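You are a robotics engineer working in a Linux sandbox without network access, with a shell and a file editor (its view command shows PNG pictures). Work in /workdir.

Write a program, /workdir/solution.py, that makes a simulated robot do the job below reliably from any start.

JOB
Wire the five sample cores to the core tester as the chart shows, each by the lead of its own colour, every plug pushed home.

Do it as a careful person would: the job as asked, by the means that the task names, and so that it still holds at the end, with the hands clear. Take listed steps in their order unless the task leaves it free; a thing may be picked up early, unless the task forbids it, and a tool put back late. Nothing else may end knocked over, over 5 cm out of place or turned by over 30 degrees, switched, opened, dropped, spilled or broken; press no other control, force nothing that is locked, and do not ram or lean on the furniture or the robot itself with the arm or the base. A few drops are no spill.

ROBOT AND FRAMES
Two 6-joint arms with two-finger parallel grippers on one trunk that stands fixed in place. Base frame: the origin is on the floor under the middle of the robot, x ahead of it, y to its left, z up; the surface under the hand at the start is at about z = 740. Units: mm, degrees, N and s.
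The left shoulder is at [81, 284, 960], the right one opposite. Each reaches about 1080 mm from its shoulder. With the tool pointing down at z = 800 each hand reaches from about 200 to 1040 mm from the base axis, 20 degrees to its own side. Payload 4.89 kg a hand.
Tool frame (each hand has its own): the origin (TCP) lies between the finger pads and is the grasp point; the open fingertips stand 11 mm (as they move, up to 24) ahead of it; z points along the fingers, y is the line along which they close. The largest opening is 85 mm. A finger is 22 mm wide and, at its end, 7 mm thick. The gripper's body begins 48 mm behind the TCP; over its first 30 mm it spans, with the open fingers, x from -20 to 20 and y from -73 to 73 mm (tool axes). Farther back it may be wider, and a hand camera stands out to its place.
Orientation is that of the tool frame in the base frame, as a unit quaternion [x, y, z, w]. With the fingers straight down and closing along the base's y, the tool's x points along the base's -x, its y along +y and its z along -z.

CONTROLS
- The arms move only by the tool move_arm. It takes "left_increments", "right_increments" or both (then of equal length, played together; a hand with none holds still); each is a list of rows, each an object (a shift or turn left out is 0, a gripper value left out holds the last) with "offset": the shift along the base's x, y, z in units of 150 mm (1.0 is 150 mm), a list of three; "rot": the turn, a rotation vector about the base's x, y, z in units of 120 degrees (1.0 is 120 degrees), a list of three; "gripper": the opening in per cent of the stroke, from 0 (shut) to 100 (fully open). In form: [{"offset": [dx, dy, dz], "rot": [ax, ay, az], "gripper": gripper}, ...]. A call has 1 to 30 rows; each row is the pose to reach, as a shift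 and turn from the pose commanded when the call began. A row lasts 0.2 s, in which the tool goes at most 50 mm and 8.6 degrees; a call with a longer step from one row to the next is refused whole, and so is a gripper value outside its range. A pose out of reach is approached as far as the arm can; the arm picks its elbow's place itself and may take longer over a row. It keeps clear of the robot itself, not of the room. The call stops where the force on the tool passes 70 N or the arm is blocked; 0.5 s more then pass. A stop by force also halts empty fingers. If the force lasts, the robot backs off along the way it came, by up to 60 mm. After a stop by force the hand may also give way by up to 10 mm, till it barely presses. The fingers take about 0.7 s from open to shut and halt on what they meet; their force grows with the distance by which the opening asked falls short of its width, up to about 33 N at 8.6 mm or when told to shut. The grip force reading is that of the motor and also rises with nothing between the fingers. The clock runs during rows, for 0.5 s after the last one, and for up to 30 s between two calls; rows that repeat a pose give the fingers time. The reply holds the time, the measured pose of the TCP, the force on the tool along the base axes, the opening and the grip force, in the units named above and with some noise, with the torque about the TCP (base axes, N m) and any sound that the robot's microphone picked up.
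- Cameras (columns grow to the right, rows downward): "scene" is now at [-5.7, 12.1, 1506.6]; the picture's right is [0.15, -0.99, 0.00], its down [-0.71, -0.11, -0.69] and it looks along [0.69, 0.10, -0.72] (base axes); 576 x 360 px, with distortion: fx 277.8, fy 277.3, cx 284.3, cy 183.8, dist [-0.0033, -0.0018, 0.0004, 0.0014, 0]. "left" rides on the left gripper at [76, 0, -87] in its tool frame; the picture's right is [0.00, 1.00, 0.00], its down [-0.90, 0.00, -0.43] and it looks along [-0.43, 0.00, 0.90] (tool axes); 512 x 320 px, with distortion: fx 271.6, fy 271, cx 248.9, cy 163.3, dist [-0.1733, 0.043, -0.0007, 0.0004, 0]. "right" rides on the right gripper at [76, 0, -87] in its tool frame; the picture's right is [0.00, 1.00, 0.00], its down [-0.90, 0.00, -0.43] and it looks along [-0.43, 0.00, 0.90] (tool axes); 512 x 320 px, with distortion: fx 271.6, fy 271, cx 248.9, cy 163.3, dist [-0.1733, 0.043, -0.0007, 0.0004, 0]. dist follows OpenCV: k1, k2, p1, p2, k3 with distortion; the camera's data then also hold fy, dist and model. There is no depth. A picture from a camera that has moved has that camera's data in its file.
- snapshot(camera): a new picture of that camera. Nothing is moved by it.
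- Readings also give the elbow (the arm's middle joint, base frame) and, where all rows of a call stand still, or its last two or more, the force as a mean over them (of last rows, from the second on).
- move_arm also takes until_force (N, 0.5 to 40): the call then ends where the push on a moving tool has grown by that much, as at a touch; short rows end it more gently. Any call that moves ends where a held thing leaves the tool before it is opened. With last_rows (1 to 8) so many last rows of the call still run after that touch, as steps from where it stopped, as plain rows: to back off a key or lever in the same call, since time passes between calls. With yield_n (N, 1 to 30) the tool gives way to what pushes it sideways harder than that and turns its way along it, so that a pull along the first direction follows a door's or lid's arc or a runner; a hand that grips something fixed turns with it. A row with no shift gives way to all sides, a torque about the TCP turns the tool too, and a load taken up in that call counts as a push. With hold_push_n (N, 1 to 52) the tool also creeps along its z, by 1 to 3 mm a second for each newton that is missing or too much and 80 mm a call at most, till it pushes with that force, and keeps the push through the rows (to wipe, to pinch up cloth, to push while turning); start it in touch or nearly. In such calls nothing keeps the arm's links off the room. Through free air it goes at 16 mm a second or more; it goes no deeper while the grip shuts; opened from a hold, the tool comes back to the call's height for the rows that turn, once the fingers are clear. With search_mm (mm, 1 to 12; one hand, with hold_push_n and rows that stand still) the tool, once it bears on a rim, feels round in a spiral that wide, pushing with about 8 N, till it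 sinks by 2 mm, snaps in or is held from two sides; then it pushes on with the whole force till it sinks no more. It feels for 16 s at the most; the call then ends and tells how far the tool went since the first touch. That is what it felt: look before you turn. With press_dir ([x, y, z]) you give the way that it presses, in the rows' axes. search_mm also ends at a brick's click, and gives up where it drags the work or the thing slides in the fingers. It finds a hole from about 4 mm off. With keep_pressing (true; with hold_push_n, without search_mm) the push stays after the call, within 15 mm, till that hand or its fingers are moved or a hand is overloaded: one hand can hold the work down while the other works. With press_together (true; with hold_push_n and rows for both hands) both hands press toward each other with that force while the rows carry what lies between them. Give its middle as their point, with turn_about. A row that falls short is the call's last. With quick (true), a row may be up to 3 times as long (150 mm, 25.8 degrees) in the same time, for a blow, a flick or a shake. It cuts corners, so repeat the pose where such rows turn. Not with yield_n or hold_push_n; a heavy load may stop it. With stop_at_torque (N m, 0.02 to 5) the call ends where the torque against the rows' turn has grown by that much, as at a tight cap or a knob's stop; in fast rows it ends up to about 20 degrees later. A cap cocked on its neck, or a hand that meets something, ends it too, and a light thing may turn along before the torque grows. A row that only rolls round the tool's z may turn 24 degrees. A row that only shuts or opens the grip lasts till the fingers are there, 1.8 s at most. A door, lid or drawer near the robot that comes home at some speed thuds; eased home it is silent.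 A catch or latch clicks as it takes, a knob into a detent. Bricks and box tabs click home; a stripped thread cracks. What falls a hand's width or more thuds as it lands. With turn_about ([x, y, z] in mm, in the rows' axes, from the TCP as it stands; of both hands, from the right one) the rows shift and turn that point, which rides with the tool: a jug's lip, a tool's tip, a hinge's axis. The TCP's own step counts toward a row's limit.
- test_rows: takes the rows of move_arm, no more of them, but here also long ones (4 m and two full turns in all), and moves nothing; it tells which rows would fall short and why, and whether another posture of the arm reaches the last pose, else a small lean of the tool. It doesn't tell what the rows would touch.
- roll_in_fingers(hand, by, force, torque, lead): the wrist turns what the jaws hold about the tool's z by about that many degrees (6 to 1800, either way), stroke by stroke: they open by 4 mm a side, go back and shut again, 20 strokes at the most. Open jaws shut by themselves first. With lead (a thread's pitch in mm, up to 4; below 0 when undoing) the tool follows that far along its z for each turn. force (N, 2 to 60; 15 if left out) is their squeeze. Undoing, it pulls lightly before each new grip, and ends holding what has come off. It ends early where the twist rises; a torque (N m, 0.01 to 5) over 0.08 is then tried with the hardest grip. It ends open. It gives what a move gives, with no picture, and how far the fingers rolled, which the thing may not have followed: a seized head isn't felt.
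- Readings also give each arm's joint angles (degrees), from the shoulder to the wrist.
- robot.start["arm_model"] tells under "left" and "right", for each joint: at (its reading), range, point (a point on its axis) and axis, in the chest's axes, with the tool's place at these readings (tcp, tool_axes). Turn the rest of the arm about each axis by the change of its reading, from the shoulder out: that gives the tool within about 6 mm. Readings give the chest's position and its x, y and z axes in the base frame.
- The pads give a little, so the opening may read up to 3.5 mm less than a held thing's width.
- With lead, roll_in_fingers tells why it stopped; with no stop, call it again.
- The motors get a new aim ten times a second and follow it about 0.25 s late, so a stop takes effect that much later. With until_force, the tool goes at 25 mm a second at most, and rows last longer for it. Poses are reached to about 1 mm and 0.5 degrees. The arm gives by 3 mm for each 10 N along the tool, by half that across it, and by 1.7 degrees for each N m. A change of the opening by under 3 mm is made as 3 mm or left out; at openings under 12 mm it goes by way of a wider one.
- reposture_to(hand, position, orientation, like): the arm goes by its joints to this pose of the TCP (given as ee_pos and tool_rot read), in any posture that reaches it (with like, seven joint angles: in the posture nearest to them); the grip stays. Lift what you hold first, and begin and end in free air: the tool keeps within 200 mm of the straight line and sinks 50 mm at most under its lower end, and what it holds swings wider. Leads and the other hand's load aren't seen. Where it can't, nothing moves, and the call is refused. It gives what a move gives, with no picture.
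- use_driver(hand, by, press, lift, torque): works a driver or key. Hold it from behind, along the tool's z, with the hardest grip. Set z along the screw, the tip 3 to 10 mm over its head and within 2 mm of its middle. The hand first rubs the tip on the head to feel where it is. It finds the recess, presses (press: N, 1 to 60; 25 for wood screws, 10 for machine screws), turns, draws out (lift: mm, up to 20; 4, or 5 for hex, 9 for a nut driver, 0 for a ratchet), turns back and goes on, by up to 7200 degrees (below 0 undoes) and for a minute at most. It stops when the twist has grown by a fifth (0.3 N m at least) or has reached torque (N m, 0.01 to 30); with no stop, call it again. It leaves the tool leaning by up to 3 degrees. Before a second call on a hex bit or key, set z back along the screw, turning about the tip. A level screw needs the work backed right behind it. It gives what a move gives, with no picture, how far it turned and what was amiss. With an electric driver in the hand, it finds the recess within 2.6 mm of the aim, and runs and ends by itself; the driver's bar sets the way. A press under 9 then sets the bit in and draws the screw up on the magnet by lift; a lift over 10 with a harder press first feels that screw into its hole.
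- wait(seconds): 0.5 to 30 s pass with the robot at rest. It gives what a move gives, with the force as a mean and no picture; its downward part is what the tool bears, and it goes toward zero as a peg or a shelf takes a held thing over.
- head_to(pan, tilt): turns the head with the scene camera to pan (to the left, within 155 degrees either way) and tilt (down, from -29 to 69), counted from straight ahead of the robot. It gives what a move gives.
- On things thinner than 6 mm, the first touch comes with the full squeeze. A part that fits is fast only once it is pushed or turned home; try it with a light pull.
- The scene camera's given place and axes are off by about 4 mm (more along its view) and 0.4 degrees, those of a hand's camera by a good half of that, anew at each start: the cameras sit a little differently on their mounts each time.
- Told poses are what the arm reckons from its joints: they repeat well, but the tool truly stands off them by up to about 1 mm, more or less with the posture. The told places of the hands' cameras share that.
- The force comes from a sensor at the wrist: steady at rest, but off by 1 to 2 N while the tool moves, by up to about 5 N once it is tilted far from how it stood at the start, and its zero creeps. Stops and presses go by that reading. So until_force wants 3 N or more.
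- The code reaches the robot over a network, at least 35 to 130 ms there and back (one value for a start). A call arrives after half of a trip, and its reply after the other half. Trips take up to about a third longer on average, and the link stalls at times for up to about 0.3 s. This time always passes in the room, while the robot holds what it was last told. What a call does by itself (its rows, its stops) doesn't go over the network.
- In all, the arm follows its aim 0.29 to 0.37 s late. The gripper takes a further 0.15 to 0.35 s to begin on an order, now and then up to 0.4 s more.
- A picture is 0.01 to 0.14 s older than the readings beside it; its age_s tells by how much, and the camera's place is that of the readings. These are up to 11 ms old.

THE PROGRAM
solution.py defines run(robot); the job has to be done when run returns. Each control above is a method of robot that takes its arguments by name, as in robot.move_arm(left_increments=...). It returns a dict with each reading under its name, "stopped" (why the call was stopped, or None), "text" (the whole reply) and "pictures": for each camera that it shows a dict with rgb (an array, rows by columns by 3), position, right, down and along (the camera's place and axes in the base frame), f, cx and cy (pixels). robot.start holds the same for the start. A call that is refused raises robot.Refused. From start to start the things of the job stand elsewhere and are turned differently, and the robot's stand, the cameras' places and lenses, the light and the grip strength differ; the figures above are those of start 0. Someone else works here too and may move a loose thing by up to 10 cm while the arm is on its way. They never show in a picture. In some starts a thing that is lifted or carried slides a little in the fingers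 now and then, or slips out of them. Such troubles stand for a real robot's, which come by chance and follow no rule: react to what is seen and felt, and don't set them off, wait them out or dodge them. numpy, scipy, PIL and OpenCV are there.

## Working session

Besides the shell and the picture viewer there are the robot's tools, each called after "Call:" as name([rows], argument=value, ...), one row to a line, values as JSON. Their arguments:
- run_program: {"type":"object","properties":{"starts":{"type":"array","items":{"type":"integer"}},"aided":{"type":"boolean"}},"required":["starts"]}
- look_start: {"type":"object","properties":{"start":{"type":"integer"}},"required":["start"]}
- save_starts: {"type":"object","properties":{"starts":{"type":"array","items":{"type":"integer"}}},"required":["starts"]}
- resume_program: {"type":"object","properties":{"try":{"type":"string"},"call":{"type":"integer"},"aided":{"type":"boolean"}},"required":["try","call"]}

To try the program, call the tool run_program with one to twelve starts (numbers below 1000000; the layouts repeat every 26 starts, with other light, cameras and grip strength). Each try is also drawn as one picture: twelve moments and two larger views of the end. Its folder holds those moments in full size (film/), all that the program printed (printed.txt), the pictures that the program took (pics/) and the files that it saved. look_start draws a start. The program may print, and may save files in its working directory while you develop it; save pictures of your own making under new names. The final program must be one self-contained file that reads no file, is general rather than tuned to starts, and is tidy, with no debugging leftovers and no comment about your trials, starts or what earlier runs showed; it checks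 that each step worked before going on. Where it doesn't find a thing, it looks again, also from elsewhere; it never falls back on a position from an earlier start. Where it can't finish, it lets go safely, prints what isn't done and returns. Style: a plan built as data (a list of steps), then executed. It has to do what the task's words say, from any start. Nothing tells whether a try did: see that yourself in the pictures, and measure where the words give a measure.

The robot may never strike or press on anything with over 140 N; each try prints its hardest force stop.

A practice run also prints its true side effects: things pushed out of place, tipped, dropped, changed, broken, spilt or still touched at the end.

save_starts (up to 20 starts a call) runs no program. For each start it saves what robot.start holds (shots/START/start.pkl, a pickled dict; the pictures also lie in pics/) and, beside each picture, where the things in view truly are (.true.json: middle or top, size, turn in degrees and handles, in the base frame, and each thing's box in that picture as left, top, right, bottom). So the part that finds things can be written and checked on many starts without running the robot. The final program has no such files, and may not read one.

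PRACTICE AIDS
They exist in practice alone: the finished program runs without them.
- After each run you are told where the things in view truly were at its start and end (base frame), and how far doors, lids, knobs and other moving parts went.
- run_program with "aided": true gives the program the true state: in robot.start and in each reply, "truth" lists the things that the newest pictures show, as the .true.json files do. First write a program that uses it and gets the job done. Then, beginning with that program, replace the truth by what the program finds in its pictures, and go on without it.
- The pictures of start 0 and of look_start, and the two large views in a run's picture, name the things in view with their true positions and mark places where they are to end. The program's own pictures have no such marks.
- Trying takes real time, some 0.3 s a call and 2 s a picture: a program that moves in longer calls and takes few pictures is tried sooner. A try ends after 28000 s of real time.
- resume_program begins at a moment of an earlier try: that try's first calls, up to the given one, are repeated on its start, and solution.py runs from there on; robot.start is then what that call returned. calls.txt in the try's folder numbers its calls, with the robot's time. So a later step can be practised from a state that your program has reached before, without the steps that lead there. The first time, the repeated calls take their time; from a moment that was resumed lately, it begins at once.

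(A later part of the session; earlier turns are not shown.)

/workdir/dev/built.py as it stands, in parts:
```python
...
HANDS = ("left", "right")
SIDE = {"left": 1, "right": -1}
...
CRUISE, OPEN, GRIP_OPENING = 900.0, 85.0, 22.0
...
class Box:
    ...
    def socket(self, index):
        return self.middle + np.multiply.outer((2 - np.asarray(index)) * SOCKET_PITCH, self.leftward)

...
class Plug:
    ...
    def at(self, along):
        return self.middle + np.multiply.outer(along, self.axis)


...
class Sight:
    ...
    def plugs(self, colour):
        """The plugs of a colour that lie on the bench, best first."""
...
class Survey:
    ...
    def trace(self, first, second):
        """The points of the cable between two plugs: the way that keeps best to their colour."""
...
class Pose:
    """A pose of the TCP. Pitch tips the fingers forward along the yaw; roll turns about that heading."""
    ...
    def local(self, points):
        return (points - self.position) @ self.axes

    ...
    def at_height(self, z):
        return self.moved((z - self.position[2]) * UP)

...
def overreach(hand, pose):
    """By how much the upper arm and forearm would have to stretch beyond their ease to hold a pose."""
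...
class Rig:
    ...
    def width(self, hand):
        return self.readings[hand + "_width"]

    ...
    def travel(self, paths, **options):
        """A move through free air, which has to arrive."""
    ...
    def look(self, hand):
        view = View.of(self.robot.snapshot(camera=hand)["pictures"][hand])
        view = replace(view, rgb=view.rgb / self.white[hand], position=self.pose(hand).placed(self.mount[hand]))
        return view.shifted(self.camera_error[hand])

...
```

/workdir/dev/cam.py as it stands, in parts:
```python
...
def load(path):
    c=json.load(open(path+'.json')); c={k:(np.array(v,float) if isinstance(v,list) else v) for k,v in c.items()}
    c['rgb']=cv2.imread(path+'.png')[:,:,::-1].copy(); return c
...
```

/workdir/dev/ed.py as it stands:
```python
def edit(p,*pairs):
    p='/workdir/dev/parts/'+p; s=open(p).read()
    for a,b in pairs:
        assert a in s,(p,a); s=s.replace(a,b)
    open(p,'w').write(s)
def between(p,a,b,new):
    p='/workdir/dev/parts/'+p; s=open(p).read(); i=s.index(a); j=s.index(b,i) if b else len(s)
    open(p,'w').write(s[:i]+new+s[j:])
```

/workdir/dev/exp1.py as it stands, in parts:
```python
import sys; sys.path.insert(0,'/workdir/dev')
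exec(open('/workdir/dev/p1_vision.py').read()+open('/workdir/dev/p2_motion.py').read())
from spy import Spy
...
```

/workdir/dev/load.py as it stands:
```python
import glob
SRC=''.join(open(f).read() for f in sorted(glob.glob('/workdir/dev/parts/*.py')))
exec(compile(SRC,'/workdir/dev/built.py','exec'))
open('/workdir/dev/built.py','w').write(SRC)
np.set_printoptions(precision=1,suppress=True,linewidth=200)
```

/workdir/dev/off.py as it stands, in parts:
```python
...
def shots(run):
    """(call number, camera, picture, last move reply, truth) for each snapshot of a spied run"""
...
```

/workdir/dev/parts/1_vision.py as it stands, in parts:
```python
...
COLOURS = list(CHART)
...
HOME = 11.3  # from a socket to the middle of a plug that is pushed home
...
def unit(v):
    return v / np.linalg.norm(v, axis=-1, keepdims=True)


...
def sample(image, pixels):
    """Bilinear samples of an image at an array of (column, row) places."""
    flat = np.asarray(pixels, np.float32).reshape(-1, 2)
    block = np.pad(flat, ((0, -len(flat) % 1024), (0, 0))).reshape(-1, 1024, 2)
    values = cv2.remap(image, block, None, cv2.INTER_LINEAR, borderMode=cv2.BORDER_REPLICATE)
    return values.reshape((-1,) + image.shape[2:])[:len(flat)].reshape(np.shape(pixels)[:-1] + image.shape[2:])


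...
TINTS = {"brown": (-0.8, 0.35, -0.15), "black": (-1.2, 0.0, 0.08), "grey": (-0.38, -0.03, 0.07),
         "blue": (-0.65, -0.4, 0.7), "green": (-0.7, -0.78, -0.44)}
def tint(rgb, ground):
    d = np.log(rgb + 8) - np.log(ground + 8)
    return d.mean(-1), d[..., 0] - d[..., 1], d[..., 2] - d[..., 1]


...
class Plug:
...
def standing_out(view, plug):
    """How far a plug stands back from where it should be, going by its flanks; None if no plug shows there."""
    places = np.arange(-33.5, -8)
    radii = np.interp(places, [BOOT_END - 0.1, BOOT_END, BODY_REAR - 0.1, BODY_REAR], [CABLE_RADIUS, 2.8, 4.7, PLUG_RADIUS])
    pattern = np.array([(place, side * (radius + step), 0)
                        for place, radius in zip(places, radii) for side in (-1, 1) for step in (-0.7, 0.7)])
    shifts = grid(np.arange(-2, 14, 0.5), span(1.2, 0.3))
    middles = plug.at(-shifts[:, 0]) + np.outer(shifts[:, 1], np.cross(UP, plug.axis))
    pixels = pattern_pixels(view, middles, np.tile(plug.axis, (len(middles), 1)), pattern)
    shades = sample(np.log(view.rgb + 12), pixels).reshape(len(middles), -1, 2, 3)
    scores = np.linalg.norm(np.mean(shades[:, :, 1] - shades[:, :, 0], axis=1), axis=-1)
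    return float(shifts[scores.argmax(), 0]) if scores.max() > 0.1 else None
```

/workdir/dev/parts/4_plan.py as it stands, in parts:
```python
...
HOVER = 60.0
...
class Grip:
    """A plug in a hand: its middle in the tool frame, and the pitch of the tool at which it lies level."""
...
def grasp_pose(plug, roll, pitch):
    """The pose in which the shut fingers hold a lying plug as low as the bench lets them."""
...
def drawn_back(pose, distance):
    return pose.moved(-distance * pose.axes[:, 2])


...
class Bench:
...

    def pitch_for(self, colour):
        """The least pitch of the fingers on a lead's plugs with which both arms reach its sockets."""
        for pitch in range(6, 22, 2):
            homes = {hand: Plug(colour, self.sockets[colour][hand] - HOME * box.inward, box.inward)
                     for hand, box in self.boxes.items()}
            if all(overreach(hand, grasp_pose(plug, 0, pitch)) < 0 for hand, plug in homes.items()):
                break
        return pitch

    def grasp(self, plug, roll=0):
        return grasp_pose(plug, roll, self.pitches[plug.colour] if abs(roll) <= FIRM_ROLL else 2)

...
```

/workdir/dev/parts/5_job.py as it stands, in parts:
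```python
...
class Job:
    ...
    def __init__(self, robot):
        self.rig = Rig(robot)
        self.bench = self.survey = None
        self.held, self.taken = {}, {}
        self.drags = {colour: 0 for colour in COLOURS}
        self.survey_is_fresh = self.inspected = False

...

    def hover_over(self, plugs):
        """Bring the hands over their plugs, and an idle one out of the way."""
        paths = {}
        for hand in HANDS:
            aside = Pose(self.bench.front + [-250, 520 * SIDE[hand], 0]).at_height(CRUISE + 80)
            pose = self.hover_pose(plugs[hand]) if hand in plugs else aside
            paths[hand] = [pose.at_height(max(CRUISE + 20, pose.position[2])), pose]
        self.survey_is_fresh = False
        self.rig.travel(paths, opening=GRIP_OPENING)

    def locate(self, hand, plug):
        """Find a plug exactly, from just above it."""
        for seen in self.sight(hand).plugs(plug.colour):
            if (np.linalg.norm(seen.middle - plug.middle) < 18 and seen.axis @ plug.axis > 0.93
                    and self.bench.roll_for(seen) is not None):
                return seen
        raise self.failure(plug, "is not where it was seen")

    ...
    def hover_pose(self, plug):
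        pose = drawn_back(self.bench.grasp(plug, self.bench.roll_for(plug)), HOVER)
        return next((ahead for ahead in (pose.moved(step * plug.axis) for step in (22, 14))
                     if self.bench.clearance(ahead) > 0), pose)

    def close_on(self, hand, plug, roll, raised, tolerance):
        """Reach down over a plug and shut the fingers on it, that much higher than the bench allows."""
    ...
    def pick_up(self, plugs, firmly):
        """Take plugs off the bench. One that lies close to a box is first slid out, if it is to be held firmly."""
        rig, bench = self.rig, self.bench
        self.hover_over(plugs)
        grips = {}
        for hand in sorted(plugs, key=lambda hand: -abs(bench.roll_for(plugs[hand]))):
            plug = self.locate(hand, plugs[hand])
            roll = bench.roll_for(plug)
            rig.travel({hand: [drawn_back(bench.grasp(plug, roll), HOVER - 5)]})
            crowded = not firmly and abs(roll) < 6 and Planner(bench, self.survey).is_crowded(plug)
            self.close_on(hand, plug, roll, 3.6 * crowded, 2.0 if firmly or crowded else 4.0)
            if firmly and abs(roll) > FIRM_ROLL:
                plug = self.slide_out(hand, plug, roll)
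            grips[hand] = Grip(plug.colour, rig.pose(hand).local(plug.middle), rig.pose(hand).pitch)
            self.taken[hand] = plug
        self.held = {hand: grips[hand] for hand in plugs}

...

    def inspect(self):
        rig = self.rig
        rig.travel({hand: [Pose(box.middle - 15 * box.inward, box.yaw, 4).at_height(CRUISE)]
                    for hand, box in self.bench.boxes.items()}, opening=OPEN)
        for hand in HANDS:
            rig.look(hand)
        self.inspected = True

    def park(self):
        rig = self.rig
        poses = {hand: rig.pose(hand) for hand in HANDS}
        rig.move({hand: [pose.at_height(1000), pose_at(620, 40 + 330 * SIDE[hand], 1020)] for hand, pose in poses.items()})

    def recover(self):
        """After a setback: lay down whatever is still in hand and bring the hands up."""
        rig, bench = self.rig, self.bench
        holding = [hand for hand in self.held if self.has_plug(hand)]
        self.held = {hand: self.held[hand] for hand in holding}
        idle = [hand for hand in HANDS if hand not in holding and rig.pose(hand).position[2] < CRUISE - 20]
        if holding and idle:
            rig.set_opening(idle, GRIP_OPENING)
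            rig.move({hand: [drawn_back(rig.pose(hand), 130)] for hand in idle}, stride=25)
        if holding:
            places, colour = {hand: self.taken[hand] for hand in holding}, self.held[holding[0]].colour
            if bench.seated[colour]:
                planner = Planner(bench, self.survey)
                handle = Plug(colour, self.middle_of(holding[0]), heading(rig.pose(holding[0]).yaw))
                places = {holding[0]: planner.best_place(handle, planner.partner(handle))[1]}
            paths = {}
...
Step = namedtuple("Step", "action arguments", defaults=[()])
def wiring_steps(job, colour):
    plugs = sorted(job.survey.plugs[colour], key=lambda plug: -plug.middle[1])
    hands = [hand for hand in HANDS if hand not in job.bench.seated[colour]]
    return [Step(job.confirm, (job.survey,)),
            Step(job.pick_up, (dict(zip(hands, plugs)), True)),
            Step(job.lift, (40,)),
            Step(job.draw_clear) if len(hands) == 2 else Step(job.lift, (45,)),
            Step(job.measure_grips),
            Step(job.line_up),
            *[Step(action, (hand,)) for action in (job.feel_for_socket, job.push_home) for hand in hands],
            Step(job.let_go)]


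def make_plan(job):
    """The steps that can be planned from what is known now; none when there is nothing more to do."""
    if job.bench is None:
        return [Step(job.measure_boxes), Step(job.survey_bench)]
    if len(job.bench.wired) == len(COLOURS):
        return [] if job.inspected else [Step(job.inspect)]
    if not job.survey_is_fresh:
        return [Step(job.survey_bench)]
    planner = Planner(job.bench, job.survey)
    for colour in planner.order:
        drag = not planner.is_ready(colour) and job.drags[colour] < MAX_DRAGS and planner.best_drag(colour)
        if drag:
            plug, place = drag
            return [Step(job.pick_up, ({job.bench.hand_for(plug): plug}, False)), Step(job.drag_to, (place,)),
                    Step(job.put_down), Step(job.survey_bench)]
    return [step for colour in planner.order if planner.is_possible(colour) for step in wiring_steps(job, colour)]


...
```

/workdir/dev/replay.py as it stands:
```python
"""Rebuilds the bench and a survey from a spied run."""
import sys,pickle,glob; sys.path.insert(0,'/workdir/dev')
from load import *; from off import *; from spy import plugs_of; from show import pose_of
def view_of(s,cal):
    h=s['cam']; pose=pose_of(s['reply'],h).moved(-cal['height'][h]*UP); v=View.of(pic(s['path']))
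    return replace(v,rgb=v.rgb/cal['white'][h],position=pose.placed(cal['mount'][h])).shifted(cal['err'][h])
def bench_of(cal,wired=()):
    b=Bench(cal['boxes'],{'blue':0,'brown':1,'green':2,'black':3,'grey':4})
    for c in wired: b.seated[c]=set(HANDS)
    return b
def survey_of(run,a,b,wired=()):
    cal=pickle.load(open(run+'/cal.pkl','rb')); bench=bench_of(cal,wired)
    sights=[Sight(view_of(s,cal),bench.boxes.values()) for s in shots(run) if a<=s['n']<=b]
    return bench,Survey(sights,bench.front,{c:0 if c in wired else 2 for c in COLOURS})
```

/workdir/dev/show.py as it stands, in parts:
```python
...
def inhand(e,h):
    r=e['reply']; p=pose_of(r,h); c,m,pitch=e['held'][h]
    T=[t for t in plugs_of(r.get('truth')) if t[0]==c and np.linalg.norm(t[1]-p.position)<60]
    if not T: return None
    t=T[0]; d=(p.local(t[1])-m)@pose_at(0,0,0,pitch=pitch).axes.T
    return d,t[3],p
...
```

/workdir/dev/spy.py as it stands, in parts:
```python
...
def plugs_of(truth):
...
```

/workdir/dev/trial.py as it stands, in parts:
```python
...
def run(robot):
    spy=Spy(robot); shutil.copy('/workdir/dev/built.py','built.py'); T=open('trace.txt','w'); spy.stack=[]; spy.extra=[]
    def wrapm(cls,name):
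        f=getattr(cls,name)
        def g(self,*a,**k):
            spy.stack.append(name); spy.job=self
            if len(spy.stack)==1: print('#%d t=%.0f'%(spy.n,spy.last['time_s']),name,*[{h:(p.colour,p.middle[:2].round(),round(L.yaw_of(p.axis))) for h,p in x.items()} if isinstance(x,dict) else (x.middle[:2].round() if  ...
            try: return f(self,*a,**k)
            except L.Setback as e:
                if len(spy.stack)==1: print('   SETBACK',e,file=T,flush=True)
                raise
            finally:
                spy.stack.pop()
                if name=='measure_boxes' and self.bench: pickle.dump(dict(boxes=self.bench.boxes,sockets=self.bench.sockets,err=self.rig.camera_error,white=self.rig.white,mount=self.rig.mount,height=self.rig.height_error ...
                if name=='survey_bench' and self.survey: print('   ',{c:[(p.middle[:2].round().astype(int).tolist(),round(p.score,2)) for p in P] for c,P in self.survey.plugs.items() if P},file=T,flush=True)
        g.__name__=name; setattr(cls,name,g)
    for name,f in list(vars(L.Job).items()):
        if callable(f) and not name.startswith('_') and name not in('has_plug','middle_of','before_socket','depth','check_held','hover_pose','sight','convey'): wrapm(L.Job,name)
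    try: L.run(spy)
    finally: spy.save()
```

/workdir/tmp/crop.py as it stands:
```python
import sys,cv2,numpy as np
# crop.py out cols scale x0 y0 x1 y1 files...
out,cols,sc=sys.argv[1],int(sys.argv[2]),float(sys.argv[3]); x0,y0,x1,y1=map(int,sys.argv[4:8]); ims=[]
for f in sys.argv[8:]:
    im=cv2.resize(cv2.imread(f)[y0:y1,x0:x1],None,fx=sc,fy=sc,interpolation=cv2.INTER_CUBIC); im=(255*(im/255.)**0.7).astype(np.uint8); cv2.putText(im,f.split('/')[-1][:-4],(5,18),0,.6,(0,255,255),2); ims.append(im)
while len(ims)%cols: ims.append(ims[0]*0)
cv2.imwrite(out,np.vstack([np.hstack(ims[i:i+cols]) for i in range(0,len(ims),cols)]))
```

View /workdir/tmp/a.png

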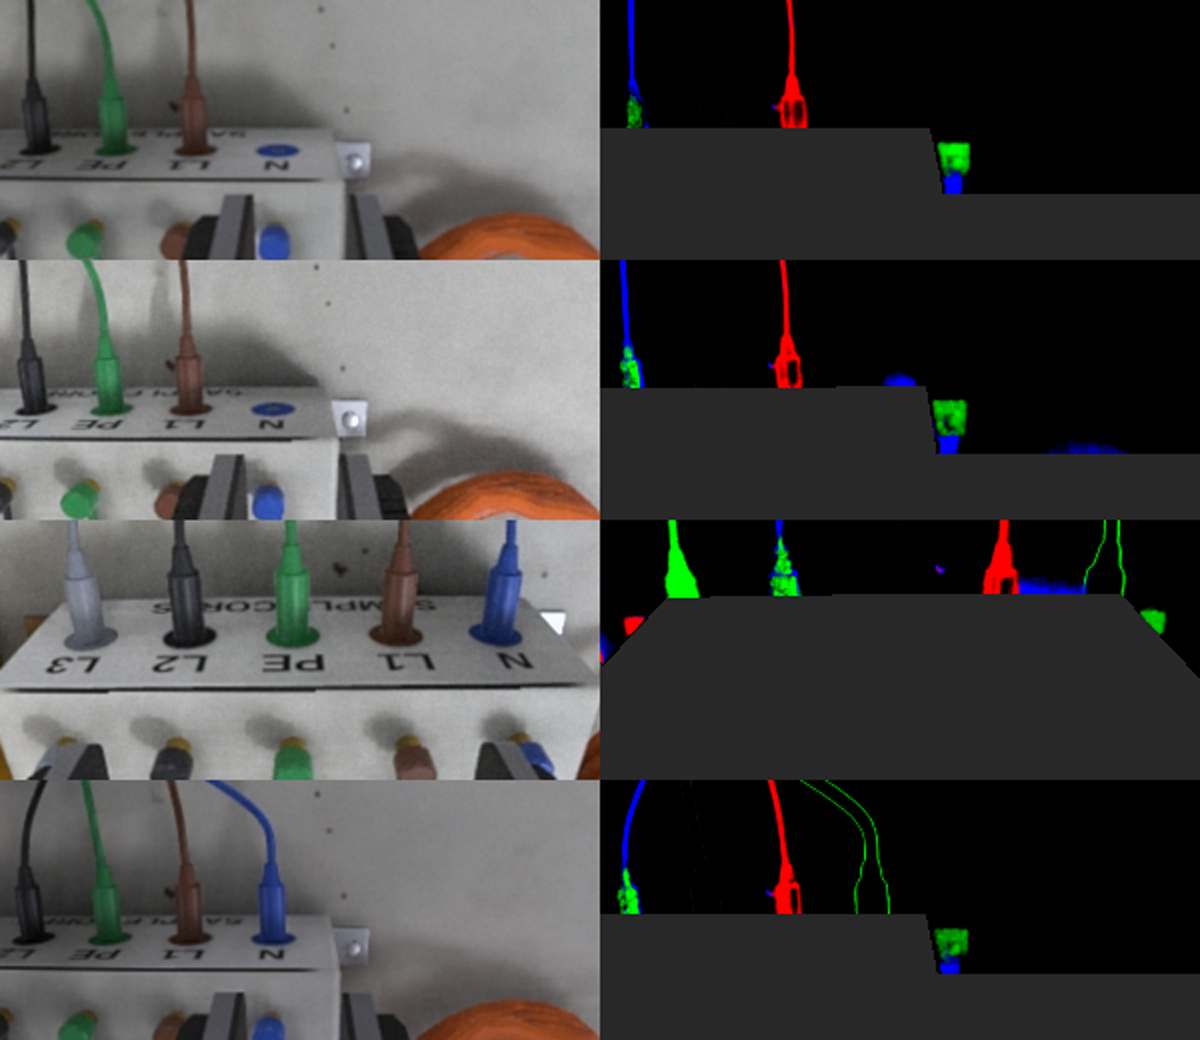

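```bash
cd /workdir; cat > tmp/insp.py <<'E'
import sys; sys.path.insert(0,'/workdir/dev')
from replay import *
from collections import defaultdict
R=defaultdict(list)
for run in sorted(glob.glob('runs/01[1-9]_*')):
    cal=pickle.load(open(run+'/cal.pkl','rb')); bench=bench_of(cal)
    for s in shots(run):
        if s['tag']!='inspect' and (not s['tag'].endswith('survey_bench') or s['reply'][s['cam']+'_ee_pos'][0]<800 or s['n']>280): continue
        h=s['cam']; box=bench.boxes[h]; T=[t for t in plugs_of(s['truth']) if t[1][2]>780]
        if not T: continue
        v=view_of(s,cal)
        for c in COLOURS:
            p=Plug(c,bench.sockets[c][h]-HOME*box.inward,box.inward)
            there=any(np.linalg.norm(t[1]-p.middle)<5 for t in T)
            R[s['tag']=='inspect',c,h,there].append(standing_out(v,p))
for k in sorted(R):
    x=np.array([a for a in R[k] if a is not None]); print(k,len(R[k]),'none',len(R[k])-len(x),*(np.percentile(x,[0,10,50,90,100]) if len(x) else []))
E
python - <<'E'
import sys; sys.path.insert(0,'/workdir/dev')
from ed import *
edit('1_vision.py',('''    shades = sample(np.log(view.rgb + 12), pixels).reshape(len(middles), -1, 2, 3)
    scores = np.linalg.norm(np.mean(shades[:, :, 1] - shades[:, :, 0], axis=1), axis=-1)
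    return float(shifts[scores.argmax(), 0]) if scores.max() > 0.1 else None
''','''    shades = sample(view.rgb, pixels).reshape(len(middles), -1, 2, 3)
    contrast = np.stack(tint(shades[:, :, 0], shades[:, :, 1]), -1).mean(1) * [0.1, 1, 1]
    scores = contrast @ unit(np.multiply(TINTS[plug.colour], [0.1, 1, 1]))
    return float(shifts[scores.argmax(), 0]) if scores.max() > 0.02 else None
'''))
E
python tmp/insp.py
```

```text
(False, 'black', 'left', False) 1 none 1
(False, 'black', 'left', True) 37 none 0 -2.0 -2.0 -2.0 -0.5 -0.5
(False, 'black', 'right', False) 1 none 1
(False, 'black', 'right', True) 37 none 0 -2.0 -2.0 -1.5 -0.5 0.5
(False, 'blue', 'left', False) 24 none 24
(False, 'blue', 'left', True) 14 none 0 -1.5 -1.0 -0.5 -0.5 0.0
(False, 'blue', 'right', False) 24 none 24
(False, 'blue', 'right', True) 14 none 0 -1.5 -1.0 -0.5 0.0 0.5
(False, 'brown', 'left', False) 18 none 18
(False, 'brown', 'left', True) 20 none 0 -1.0 -0.5499999999999999 0.0 0.05000000000000071 1.0
(False, 'brown', 'right', False) 18 none 18
(False, 'brown', 'right', True) 20 none 0 -2.0 -2.0 -1.5 0.0 0.5
(False, 'green', 'left', False) 32 none 32
(False, 'green', 'left', True) 6 none 0 -1.0 -0.75 0.0 0.25 0.5
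(False, 'green', 'right', False) 33 none 33
(False, 'green', 'right', True) 5 none 0 -1.0 -1.0 -1.0 -0.7 -0.5
(False, 'grey', 'left', False) 18 none 18
(False, 'grey', 'left', True) 20 none 0 -1.0 -1.0 -0.5 0.5 0.5
(False, 'grey', 'right', False) 18 none 18
(False, 'grey', 'right', True) 20 none 0 -0.5 -0.04999999999999993 0.5 1.0500000000000007 1.5
(True, 'black', 'left', True) 2 none 0 -1.5 -1.45 -1.25 -1.05 -1.0
(True, 'black', 'right', True) 2 none 0 -1.0 -0.95 -0.75 -0.55 -0.5
(True, 'blue', 'left', True) 2 none 0 -2.0 -1.9 -1.5 -1.1 -1.0
(True, 'blue', 'right', True) 2 none 0 -1.0 -0.9 -0.5 -0.09999999999999998 0.0
(True, 'brown', 'left', True) 2 none 0 0.0 0.05 0.25 0.45 0.5
(True, 'brown', 'right', True) 2 none 0 -1.0 -0.9 -0.5 -0.09999999999999998 0.0
(True, 'green', 'left', True) 2 none 0 0.0 0.0 0.0 0.0 0.0
(True, 'green', 'right', True) 2 none 0 -1.5 -1.4 -1.0 -0.6 -0.5
(True, 'grey', 'left', True) 2 none 0 -0.5 -0.4 0.0 0.4 0.5
(True, 'grey', 'right', True) 2 none 0 -1.0 -0.8 0.0 0.8 1.0
```

```bash
cd /workdir; python - <<'E'
import sys; sys.path.insert(0,'/workdir/dev')
from ed import *
between('5_job.py','    def hover_over(self','    def locate','''    def hover(self, poses):
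        """Bring hands down to poses over the bench, and an idle one out of the way."""
        idle = {hand: Pose(self.bench.front + [-250, 520 * SIDE[hand], 0]).at_height(CRUISE + 80) for hand in HANDS}
        self.survey_is_fresh = False
        self.rig.travel({hand: [pose.at_height(max(CRUISE + 20, pose.position[2])), pose]
                         for hand, pose in {**idle, **poses}.items()}, opening=GRIP_OPENING)

''')
edit('5_job.py',("        self.hover_over(plugs)\n","        self.hover({hand: self.hover_pose(plug) for hand, plug in plugs.items()})\n"),
("self.survey_is_fresh = self.inspected = False","self.survey_is_fresh = False\n        self.doubts = None"),
("        return [] if job.inspected else [Step(job.inspect)]\n","""        if job.doubts is None:
            return [Step(job.inspect)]
        return [step for hand, plug in job.doubts for step in pressing_steps(job, hand, plug)]
"""),
("def make_plan(job):",'''def pressing_steps(job, hand, plug):
    return [Step(job.take_seated, (hand, plug)), Step(job.push_home, (hand,)), Step(job.let_go)]


def make_plan(job):'''),
("            Step(job.let_go)]\n\n\ndef pressing","            Step(job.let_go)]\n\n\ndef pressing"))
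between('5_job.py','    def inspect(self)','    def park','''    def inspect(self):
        """Look at the plugs from above, and note those that do not seem to be home and were not pushed again yet."""
        rig, bench = self.rig, self.bench
        rig.travel({hand: [Pose(box.middle - 20 * box.inward, box.yaw).at_height(CRUISE + 15)]
                    for hand, box in bench.boxes.items()}, opening=OPEN)
        self.doubts = []
        for hand in HANDS:
            view = rig.look(hand)
            for colour in COLOURS:
                plug = bench.home(colour, hand)
                out = standing_out(view, plug)
                if (out is None or out > 2.2) and (hand, colour) not in self.pushed_again:
                    self.doubts.append((hand, replace(plug, middle=plug.at(-(out or 0)))))

    def take_seated(self, hand, plug):
        """Grip a plug that is in its socket."""
        self.doubts = None
        self.pushed_again.add((hand, plug.colour))
        self.hover({hand: drawn_back(self.bench.grasp(plug), HOVER)})
        try:
            self.close_on(hand, plug, 0, 0, 2.0)
        finally:
            if self.rig.width(hand) < 11:
                self.bench.seated[plug.colour].discard(hand)
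        pose = self.rig.pose(hand)
        self.held[hand], self.taken[hand] = Grip(plug.colour, pose.local(plug.middle), pose.pitch), plug

''')
edit('5_job.py',("        self.doubts = None\n\n    # ---- looking","        self.doubts, self.pushed_again = None, set()\n\n    # ---- looking"))
edit('4_plan.py',('''            homes = {hand: Plug(colour, self.sockets[colour][hand] - HOME * box.inward, box.inward)
                     for hand, box in self.boxes.items()}
            if all(overreach(hand, grasp_pose(plug, 0, pitch)) < 0 for hand, plug in homes.items()):
''','''            if all(overreach(hand, grasp_pose(self.home(colour, hand), 0, pitch)) < 0 for hand in HANDS):
'''),('''    def pitch_for(self''','''    def home(self, colour, hand):
        """A plug as it is to end."""
        inward = self.boxes[hand].inward
        return Plug(colour, self.sockets[colour][hand] - HOME * inward, inward)

    def pitch_for(self'''))
E
python - <<'E'
s=open('/workdir/dev/trial.py').read()
s=s.replace("'sight','convey')","'sight','convey','failure','tug')")
s=s.replace("                if name=='survey_bench' and","                if name=='measure_grips': print('    grips',{h:(g.middle.round(1).tolist(),round(g.pitch)) for h,g in self.held.items()},file=T,flush=True)\n                if name=='inspect': print('    doubts',self.doubts,file=T,flush=True)\n                if name=='survey_bench' and")
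open('/workdir/dev/trial.py','w').write(s)
E
cat > dev/summ.py <<'E'
"""summ.py RUN...: setbacks, in-hand changes and odd probes"""
import sys,pickle; sys.path.insert(0,'/workdir/dev')
from load import *; from show import inhand,pose_of; from spy import plugs_of
for run in sys.argv[1:]:
    L=pickle.load(open(run+'/spy.pkl','rb')); T=open(run+'/trace.txt').read().splitlines()
    last=[e for e in L if e['name']!='snapshot'][-1]
    print('==',run,'t=%.0f'%last['reply']['time_s'],'calls',len(L),'drags',sum('drag_to' in l for l in T),'|',open(run+'/printed.txt').read().splitlines()[-1])
    for i,l in enumerate(T):
        if 'SETBACK' in l and 'has moved' not in l: print('  ',[x for x in T[:i] if x.startswith('#')][-1][:40],l.strip()[:110])
        if 'doubts' in l and '[]' not in l: print('  ',l[:200])
    prev={}
    for e in L:
        if e['name']=='snapshot': continue
        r=e['reply']
        if r['stopped'] and not e['tag'].endswith(('close_on','put_down')): print('   stop',e['n'],e['tag'],r['stopped'][:70])
        for h in HANDS:
            if h not in e['held']: prev.pop(h,None); continue
            if not 11<r[h+'_width']<14.3 and 'let_go' not in e['tag']: print('   width',e['n'],e['tag'],h,r[h+'_width'])
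            q=inhand(e,h)
            if q is None: continue
            p=q[2]; t=[t for t in plugs_of(r['truth']) if t[0]==e['held'][h][0] and np.linalg.norm(t[1]-p.position)<60][0]
            cur=np.r_[p.local(t[1]),t[3]-p.pitch]
            if h in prev and (np.abs(cur-prev[h])>[2.2,2.2,2.2,4]).any(): print('   slide',e['n'],e['tag'],h,t[0],(cur-prev[h]))
            prev[h]=cur
            if e['tag']=='line_up' and (np.abs(q[0]-[0,0,1])>[3,2,2]).any() or e['tag']=='line_up' and abs(t[3]-90)>3: print('   lineup',e['n'],h,t[0],q[0],t[3])
E
python -c "
import sys; sys.path.insert(0,'dev'); import load"; cat solution.py
```

```text
import sys; sys.path.insert(0,'/workdir/dev')
from trial import run
```

Call:
run_program(starts=[12,7], aided=true)

```text
start 12: the program ran to its end; ended at 634 s after 353 calls; force stops 0; side effects: none; picture: runs/013_start12/film.png
truly, at the start (base frame, mm): grey test lead middle [777.0, 253.0, 743.0]; test plug middle [767.0, 508.0, 746.0], turned -173.0 degrees; test plug middle [837.0, 12.0, 746.0], turned 28.0 degrees; green test lead middle [691.0, 158.0, 743.0]; test plug middle [675.0, 415.0, 746.0], turned 4.0 degrees; test plug middle [704.0, -100.0, 746.0], turned -177.0 degrees; brown test lead middle [751.0, 47.0, 744.0]; test plug middle [714.0, 301.0, 746.0], turned 12.0 degrees; test plug middle [774.0, -209.0, 746.0], turned -176.0 degrees; blue test lead middle [742.0, 129.0, 744.0]; test plug middle [720.0, 386.0, 746.0], turned 5.0 degrees; test plug middle [753.0, -129.0, 747.0], turned -154.0 degrees; black test lead middle [770.0, 12.0, 743.0]; test plug middle [830.0, 263.0, 746.0], turned 160.0 degrees; test plug middle [732.0, -243.0, 746.0], turned -6.0 degrees
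truly, at the end (base frame, mm): grey test lead middle [738.0, 137.0, 756.0]; test plug middle [863.0, 211.0, 785.0], turned 82.0 degrees; test plug middle [863.0, 25.0, 785.0], turned 115.0 degrees; green test lead middle [763.0, 114.0, 763.0]; test plug middle [863.0, 295.0, 785.0], turned -55.0 degrees; test plug middle [863.0, -59.0, 785.0], turned 104.0 degrees; brown test lead middle [746.0, 193.0, 763.0]; test plug middle [863.0, 109.0, 785.0], turned -87.0 degrees; blue test lead middle [740.0, 254.0, 744.0]; test plug middle [862.0, 473.0, 747.0], turned -38.0 degrees; test plug middle [732.0, 18.0, 748.0], turned -128.0 degrees; black test lead middle [740.0, 158.0, 756.0]; test plug middle [863.0, 67.0, 785.0], turned 97.0 degrees
confirm: the brown lead has moved
pick_up: the blue plug has something in the way beside it
pick_up: the blue plug has something in the way beside it
pick_up: the blue plug has something in the way beside it
confirm: the brown lead has moved
pick_up: the blue plug has something in the way beside it
confirm: the blue lead has moved
pick_up: the blue plug has something in the way beside it
pick_up: the blue plug has something in the way beside it
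pick_up: the blue plug has something in the way beside it
Not wired: blue.

start 7: the program ran to its end; ended at 522 s after 280 calls; force stops 0; side effects: none; picture: runs/013_start7/film.png
truly, at the start (base frame, mm): grey test lead middle [631.0, 16.0, 742.0]; test plug middle [620.0, 274.0, 746.0], turned 125.0 degrees; test plug middle [642.0, -241.0, 746.0], turned 5.0 degrees; green test lead middle [675.0, 106.0, 743.0]; test plug middle [643.0, 362.0, 746.0], turned 7.0 degrees; test plug middle [714.0, -149.0, 747.0], turned -155.0 degrees; brown test lead middle [804.0, -79.0, 743.0]; test plug middle [719.0, 164.0, 747.0], turned 12.0 degrees; test plug middle [867.0, -329.0, 746.0], turned -168.0 degrees; blue test lead middle [729.0, 26.0, 742.0]; test plug middle [774.0, 280.0, 746.0], turned 154.0 degrees; test plug middle [683.0, -228.0, 746.0], turned -4.0 degrees; black test lead middle [805.0, 65.0, 743.0]; test plug middle [857.0, 317.0, 746.0], turned -9.0 degrees; test plug middle [768.0, -186.0, 746.0], turned -175.0 degrees
truly, at the end (base frame, mm): grey test lead middle [734.0, 15.0, 759.0]; test plug middle [863.0, 111.0, 785.0], turned -69.0 degrees; test plug middle [863.0, -75.0, 785.0], turned 124.0 degrees; green test lead middle [762.0, 17.0, 768.0]; test plug middle [863.0, 195.0, 785.0], turned -84.0 degrees; test plug middle [863.0, -158.0, 785.0], turned -99.0 degrees; brown test lead middle [737.0, 116.0, 761.0]; test plug middle [863.0, 237.0, 785.0], turned -85.0 degrees; test plug middle [863.0, 9.0, 785.0], turned -97.0 degrees; blue test lead middle [778.0, 81.0, 775.0]; test plug middle [863.0, 279.0, 785.0], turned -70.0 degrees; black test lead middle [734.0, 63.0, 759.0]; test plug middle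 [863.0, 153.0, 785.0], turned -91.0 degrees; test plug middle [863.0, -33.0, 785.0], turned -90.0 degrees
pick_up: the green plug has something in the way beside it
pick_up: the green plug has something in the way beside it
All five cores are wired.
```

```bash
cd /workdir; python dev/summ.py runs/013_*; cut -c1-270 runs/013_start12/trace.txt | grep -v -E "feel_for|push_home|let_go|confirm $|lift|line_up|draw_clear|measure_grips|survey_bench|put_down|recover" | head -70
```

```text
== runs/013_start12 t=634 calls 353 drags 5 | Not wired: blue.
   #147 t=237 pick_up {'left': ('blue', arr SETBACK the blue plug has something in the way beside it
   #163 t=264 pick_up {'left': ('blue', arr SETBACK the blue plug has something in the way beside it
   #179 t=290 pick_up {'left': ('blue', arr SETBACK the blue plug has something in the way beside it
   #228 t=390 pick_up {'left': ('blue', arr SETBACK the blue plug has something in the way beside it
   #277 t=491 pick_up {'left': ('blue', arr SETBACK the blue plug has something in the way beside it
   #293 t=517 pick_up {'left': ('blue', arr SETBACK the blue plug has something in the way beside it
   #309 t=543 pick_up {'left': ('blue', arr SETBACK the blue plug has something in the way beside it
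== runs/013_start7 t=522 calls 280 drags 4 | All five cores are wired.
   #61 t=84 pick_up {'right': ('green', arr SETBACK the green plug has something in the way beside it
   #73 t=104 pick_up {'right': ('green', ar SETBACK the green plug has something in the way beside it
   slide 207 push_home right grey [ 2.3  0.1 -0.9  1. ]
#0 t=0 measure_boxes
    {'brown': [([774, -210], 0.96), ([713, 301], 0.9)], 'black': [([731, -244], 0.97), ([829, 262], 0.83)], 'grey': [([766, 508], 0.93), ([837, 11], 0.86)], 'blue': [([719, 387], 0.99), ([752, -131], 0.95)], 'green': [([704, -102], 0.98), ([674, 415], 0.96)]}
#29 t=24 pick_up {'left': ('brown', array([713., 301.]), 101)} False
#34 t=37 drag_to [643. 290.]
    {'brown': [([774, -208], 0.96), ([642, 289], 0.92)], 'black': [([730, -243], 0.97), ([828, 263], 0.9)], 'grey': [([836, 11], 0.91), ([765, 509], 0.89)], 'blue': [([720, 386], 0.98), ([753, -130], 0.96)], 'green': [([674, 416], 0.98), ([704, -102], 0.97)]}
#45 t=54 pick_up {'left': ('black', array([828., 263.]), 70), 'right': ('black', array([ 730., -243.]), -97)} True
    grips {'left': ([-8.6, 0.5, 22.4], 6), 'right': ([-8.1, -0.0, 20.7], 6)}
    {'brown': [([787, -183], 0.96), ([655, 304], 0.93)], 'grey': [([765, 509], 0.96), ([837, 11], 0.87)], 'blue': [([720, 418], 0.98), ([718, -84], 0.96)], 'green': [([704, -97], 0.98), ([675, 417], 0.97)]}
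   SETBACK the brown lead has moved
#83 t=122 pick_up {'left': ('blue', array([720., 418.]), 78)} False
#88 t=134 drag_to [835. 472.]
    {'brown': [([769, -192], 0.95), ([635, 305], 0.9)], 'grey': [([765, 509], 0.93), ([836, 11], 0.92)], 'blue': [([835, 471], 0.98), ([696, -25], 0.97)], 'green': [([703, -97], 0.98), ([674, 418], 0.97)]}
#99 t=153 pick_up {'left': ('blue', array([835., 471.]), 74)} False
#104 t=164 drag_to [835. 524.]
    {'brown': [([770, -191], 0.96), ([636, 305], 0.92)], 'grey': [([766, 509], 0.92), ([836, 11], 0.91)], 'blue': [([837, 521], 0.97), ([698, 24], 0.87)], 'green': [([703, -97], 0.98), ([674, 417], 0.97)]}
#115 t=180 pick_up {'right': ('blue', array([698.,  24.]), -103)} False
#120 t=192 drag_to [751.  17.]
    {'brown': [([773, -187], 0.96), ([651, 292], 0.91)], 'grey': [([765, 509], 0.92), ([837, 11], 0.9)], 'blue': [([756, 17], 0.98), ([839, 518], 0.97)], 'green': [([704, -97], 0.98), ([675, 417], 0.97)]}
#131 t=208 pick_up {'right': ('grey', array([837.,  11.]), -62)} False
#136 t=220 drag_to [787. -74.]
    {'brown': [([773, -187], 0.97), ([651, 292], 0.92)], 'grey': [([764, 443], 0.94), ([784, -75], 0.92)], 'blue': [([838, 518], 0.98), ([754, 16], 0.97)], 'green': [([704, -97], 0.98), ([674, 417], 0.97)]}
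#147 t=237 pick_up {'left': ('blue', array([838., 518.]), 72), 'right': ('blue', array([754.,  16.]), -93)} True
   SETBACK the blue plug has something in the way beside it
    {'brown': [([773, -187], 0.96), ([650, 293], 0.93)], 'grey': [([764, 443], 0.94), ([784, -75], 0.91)], 'blue': [([838, 518], 0.97), ([754, 16], 0.97)], 'green': [([704, -97], 0.98), ([674, 417], 0.97)]}
#163 t=264 pick_up {'left': ('blue', array([838., 518.]), 71), 'right': ('blue', array([754.,  16.]), -92)} True
   SETBACK the blue plug has something in the way beside it
    {'brown': [([773, -187], 0.97), ([651, 293], 0.92)], 'grey': [([764, 443], 0.97), ([784, -75], 0.91)], 'blue': [([754, 16], 0.97), ([838, 518], 0.97)], 'green': [([704, -97], 0.98), ([675, 417], 0.96)]}
#179 t=290 pick_up {'left': ('blue', array([838., 518.]), 70), 'right': ('blue', array([754.,  16.]), -92)} True
   SETBACK the blue plug has something in the way beside it
    {'brown': [([773, -187], 0.97), ([651, 293], 0.92)], 'grey': [([764, 444], 0.94), ([784, -75], 0.92)], 'blue': [([839, 519], 0.97), ([753, 16], 0.97)], 'green': [([704, -97], 0.98), ([675, 417], 0.97)]}
#195 t=316 pick_up {'left': ('grey', array([764., 444.]), 90), 'right': ('grey', array([784., -75.]), -89)} True
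    grips {'left': ([-8.0, 0.3, 21.2], 6), 'right': ([-8.5, -0.3, 20.8], 6)}
    {'brown': [([757, -188], 0.97), ([622, 307], 0.93)], 'blue': [([708, 14], 0.99), ([832, 471], 0.97)], 'green': [([704, -97], 0.98), ([674, 418], 0.97)]}
   SETBACK the brown lead has moved
#228 t=390 pick_up {'left': ('blue', array([832., 471.]), 57), 'right': ('blue', array([708.,  14.]), -55)} True
   SETBACK the blue plug has something in the way beside it
    {'brown': [([758, -188], 0.97), ([622, 307], 0.93)], 'blue': [([708, 13], 0.98), ([833, 471], 0.98)], 'green': [([704, -97], 0.97), ([675, 418], 0.97)]}
#244 t=415 pick_up {'left': ('brown', array([622., 307.]), 107), 'right': ('brown', array([ 758., -188.]), -61)} True
    grips {'left': ([-8.9, 0.0, 23.1], 12), 'right': ([-8.3, 0.1, 23.0], 12)}
    {'blue': [([844, 482], 0.98), ([656, 11], 0.96)], 'green': [([696, -99], 0.98), ([675, 417], 0.97)]}
   SETBACK the blue lead has moved
#277 t=491 pick_up {'left': ('blue', array([844., 482.]), 62), 'right': ('blue', array([656.,  11.]), -98)} True
   SETBACK the blue plug has something in the way beside it
    {'blue': [([843, 482], 0.98), ([655, 11], 0.96)], 'green': [([696, -98], 0.98), ([675, 418], 0.96)]}
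#293 t=517 pick_up {'left': ('blue', array([843., 482.]), 62), 'right': ('blue', array([655.,  11.]), -98)} True
   SETBACK the blue plug has something in the way beside it
    {'blue': [([843, 482], 0.97), ([655, 11], 0.97)], 'green': [([695, -98], 0.98), ([675, 418], 0.98)]}
#309 t=543 pick_up {'left': ('blue', array([843., 482.]), 61), 'right': ('blue', array([655.,  11.]), -99)} True
   SETBACK the blue plug has something in the way beside it
    {'blue': [([842, 482], 0.98), ([655, 11], 0.97)], 'green': [([696, -99], 0.99), ([675, 418], 0.97)]}
#325 t=569 pick_up {'left': ('green', array([675., 418.]), 92), 'right': ('green', array([696., -99.]), -78)} True
    grips {'left': ([-8.4, 0.3, 21.0], 6), 'right': ([-8.6, -0.0, 20.9], 6)}
#352 t=631 park
```

```bash
cd /workdir; python dev/show.py runs/013_start12 148 157 | cut -c1-230;  python dev/show.py runs/013_start12 229 238 | cut -c1-230; python dev/show.py runs/013_start12 278 286 | cut -c1-230; echo; python dev/show.py runs/013_start7 62 67 | cut -c1-230; python - <<'E'
import sys; sys.path.insert(0,'/workdir/dev')
from replay import *
import subprocess
f=[s['path']+'.png' for s in shots('runs/013_start12') if s['tag'].endswith('locate') and (148<s['n']<158 or 228<s['n']<238 or 277<s['n']<286)]+[s['path']+'.png' for s in shots('runs/013_start7') if s['tag'].endswith('locate') and 61<s['n']<67]
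print(f); subprocess.run(['python','tmp/crop.py','tmp/a.png','4','1.3','130','20','370','230']+f)
E
```

```text
148 hover | l [839.7 524. 823.4] [71 6 0] F[0 0 0] w22.4 | r [754.  11.7 824.4] [-93  6  0] F[ 0 -1 1] w21.6 
149 pick_up/locate snap left
150 pick_up | l [833.8 503.2 819.4] [72 6 0] F[ 0 0 -1] w22.4 
151 close_on | l [835.4 509.1 764.6] [71 6 0] F[0 0 0] w22.4 stopped in row 2 (left hand): the force on the tool changed by as much as was as
152 close_on | l [835.9 509.5 764.7] [71 6 0] F[1 0 2] w12.8 
153 pick_up/locate snap right
154 pick_up | r [754.6 31.2 819.4] [-92  6  0] F[1 0 1] w21.6 
155 close_on | r [755.3 25.6 768.8] [-92  6  0] F[1 0 3] w21.6 stopped in row 2 (right hand): the force on the tool changed by as much as was a
156 let_go | l [835.6 509.3 764.8] [71 6 0] F[0 0 0] w22.4 | r [755.2 25.5 768.8] [-92  6  0] F[ 1 -1 3] w21.6 
157 let_go | l [833.6 503.8 898.3] [71 6 0] F[0 1 0] w22.4 | r [754.4 32. 899.1] [-92  6  0] F[0 0 1] w21.6 
229 hover | l [835.4 475.1 823.8] [57 6 0] F[0 0 0] w22.4 | r [710.9 10. 824.1] [-55  6  0] F[1 0 1] w22.4 
230 pick_up/locate snap left
231 pick_up | l [824.5 458. 819.1] [57 6 0] F[1 0 0] w22.4 
232 close_on | l [827.8 462.1 764.5] [57 6 0] F[-1 0 2] w22.4 
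233 close_on | l [828. 462. 764.8] [57 6 0] F[0 0 4] w12.8 
234 pick_up/locate snap right
235 pick_up | r [698.7 26.7 818.5] [-55  6  0] F[1 0 1] w22.4 
236 close_on | r [702.1 22.2 768. ] [-56  6  0] F[0 0 2] w22.4 stopped in row 2 (right hand): the force on the tool changed by as much as was a
237 let_go | l [828. 462. 764.8] [57 6 0] F[0 0 0] w22.4 | r [702.1 22.2 768. ] [-56  6  0] F[0 0 2] w22.4 
238 let_go | l [824.4 456.7 897.9] [57 6 0] F[ 0 0 -1] w22.4 | r [698.2 27.3 898.8] [-56  6  0] F[0 0 0] w22.4 
278 hover | l [846.5 486. 823.3] [62 6 0] F[0 0 0] w22.4 | r [655.  6.5 825.5] [-98  6  0] F[1 0 1] w22.4 
279 pick_up/locate snap left
280 pick_up | l [836.8 467.2 819. ] [62 6 0] F[1 0 0] w22.4 
281 close_on | l [840.8 472.8 764.3] [62 6 0] F[-1 1 2] w22.4 
282 close_on | l [839.6 472.7 765. ] [62 6 0] F[0 1 2] w12.8 
283 pick_up/locate snap right
284 pick_up | r [657.5 25.5 818.5] [-99  6  0] F[1 0 1] w22.4 
285 close_on | r [657.3 20.7 768.7] [-99  6  0] F[0 0 3] w22.4 stopped in row 2 (right hand): the force on the tool changed by as much as was a
286 let_go | l [839.5 472.5 765. ] [62 6 0] F[0 0 0] w22.4 | r [657.3 20.8 768.8] [-99  6  0] F[1 0 3] w22.4 

62 hover | l [624.9 580.2 979.4] [0 0 0] F[0 0 0] w22.4 | r [ 713.7 -155.6 824.9] [-78  6  0] F[-1 0 0] w21.6 
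63 pick_up/locate snap right
64 pick_up | r [ 711.1 -133.  819.6] [-78  6  0] F[-1 0 0] w21.6 
65 close_on | r [ 711.7 -139.  771.9] [-78  6  0] F[-1 0 3] w21.6 stopped in row 2 (right hand): the force on the tool changed by as much as was a
66 let_go | r [ 711.6 -139.  771.9] [-78  6  0] F[-1 0 3] w21.6 
67 let_go | r [ 709.5 -132.9 898.3] [-78  6  0] F[-1 0 0] w21.6 
['runs/013_start12/pics/179_left.png', 'runs/013_start12/pics/183_right.png', 'runs/013_start12/pics/268_left.png', 'runs/013_start12/pics/272_right.png', 'runs/013_start12/pics/321_left.png', 'runs/013_start12/pics/325_right.png', 'runs/013_start7/pics/077_right.png']
```

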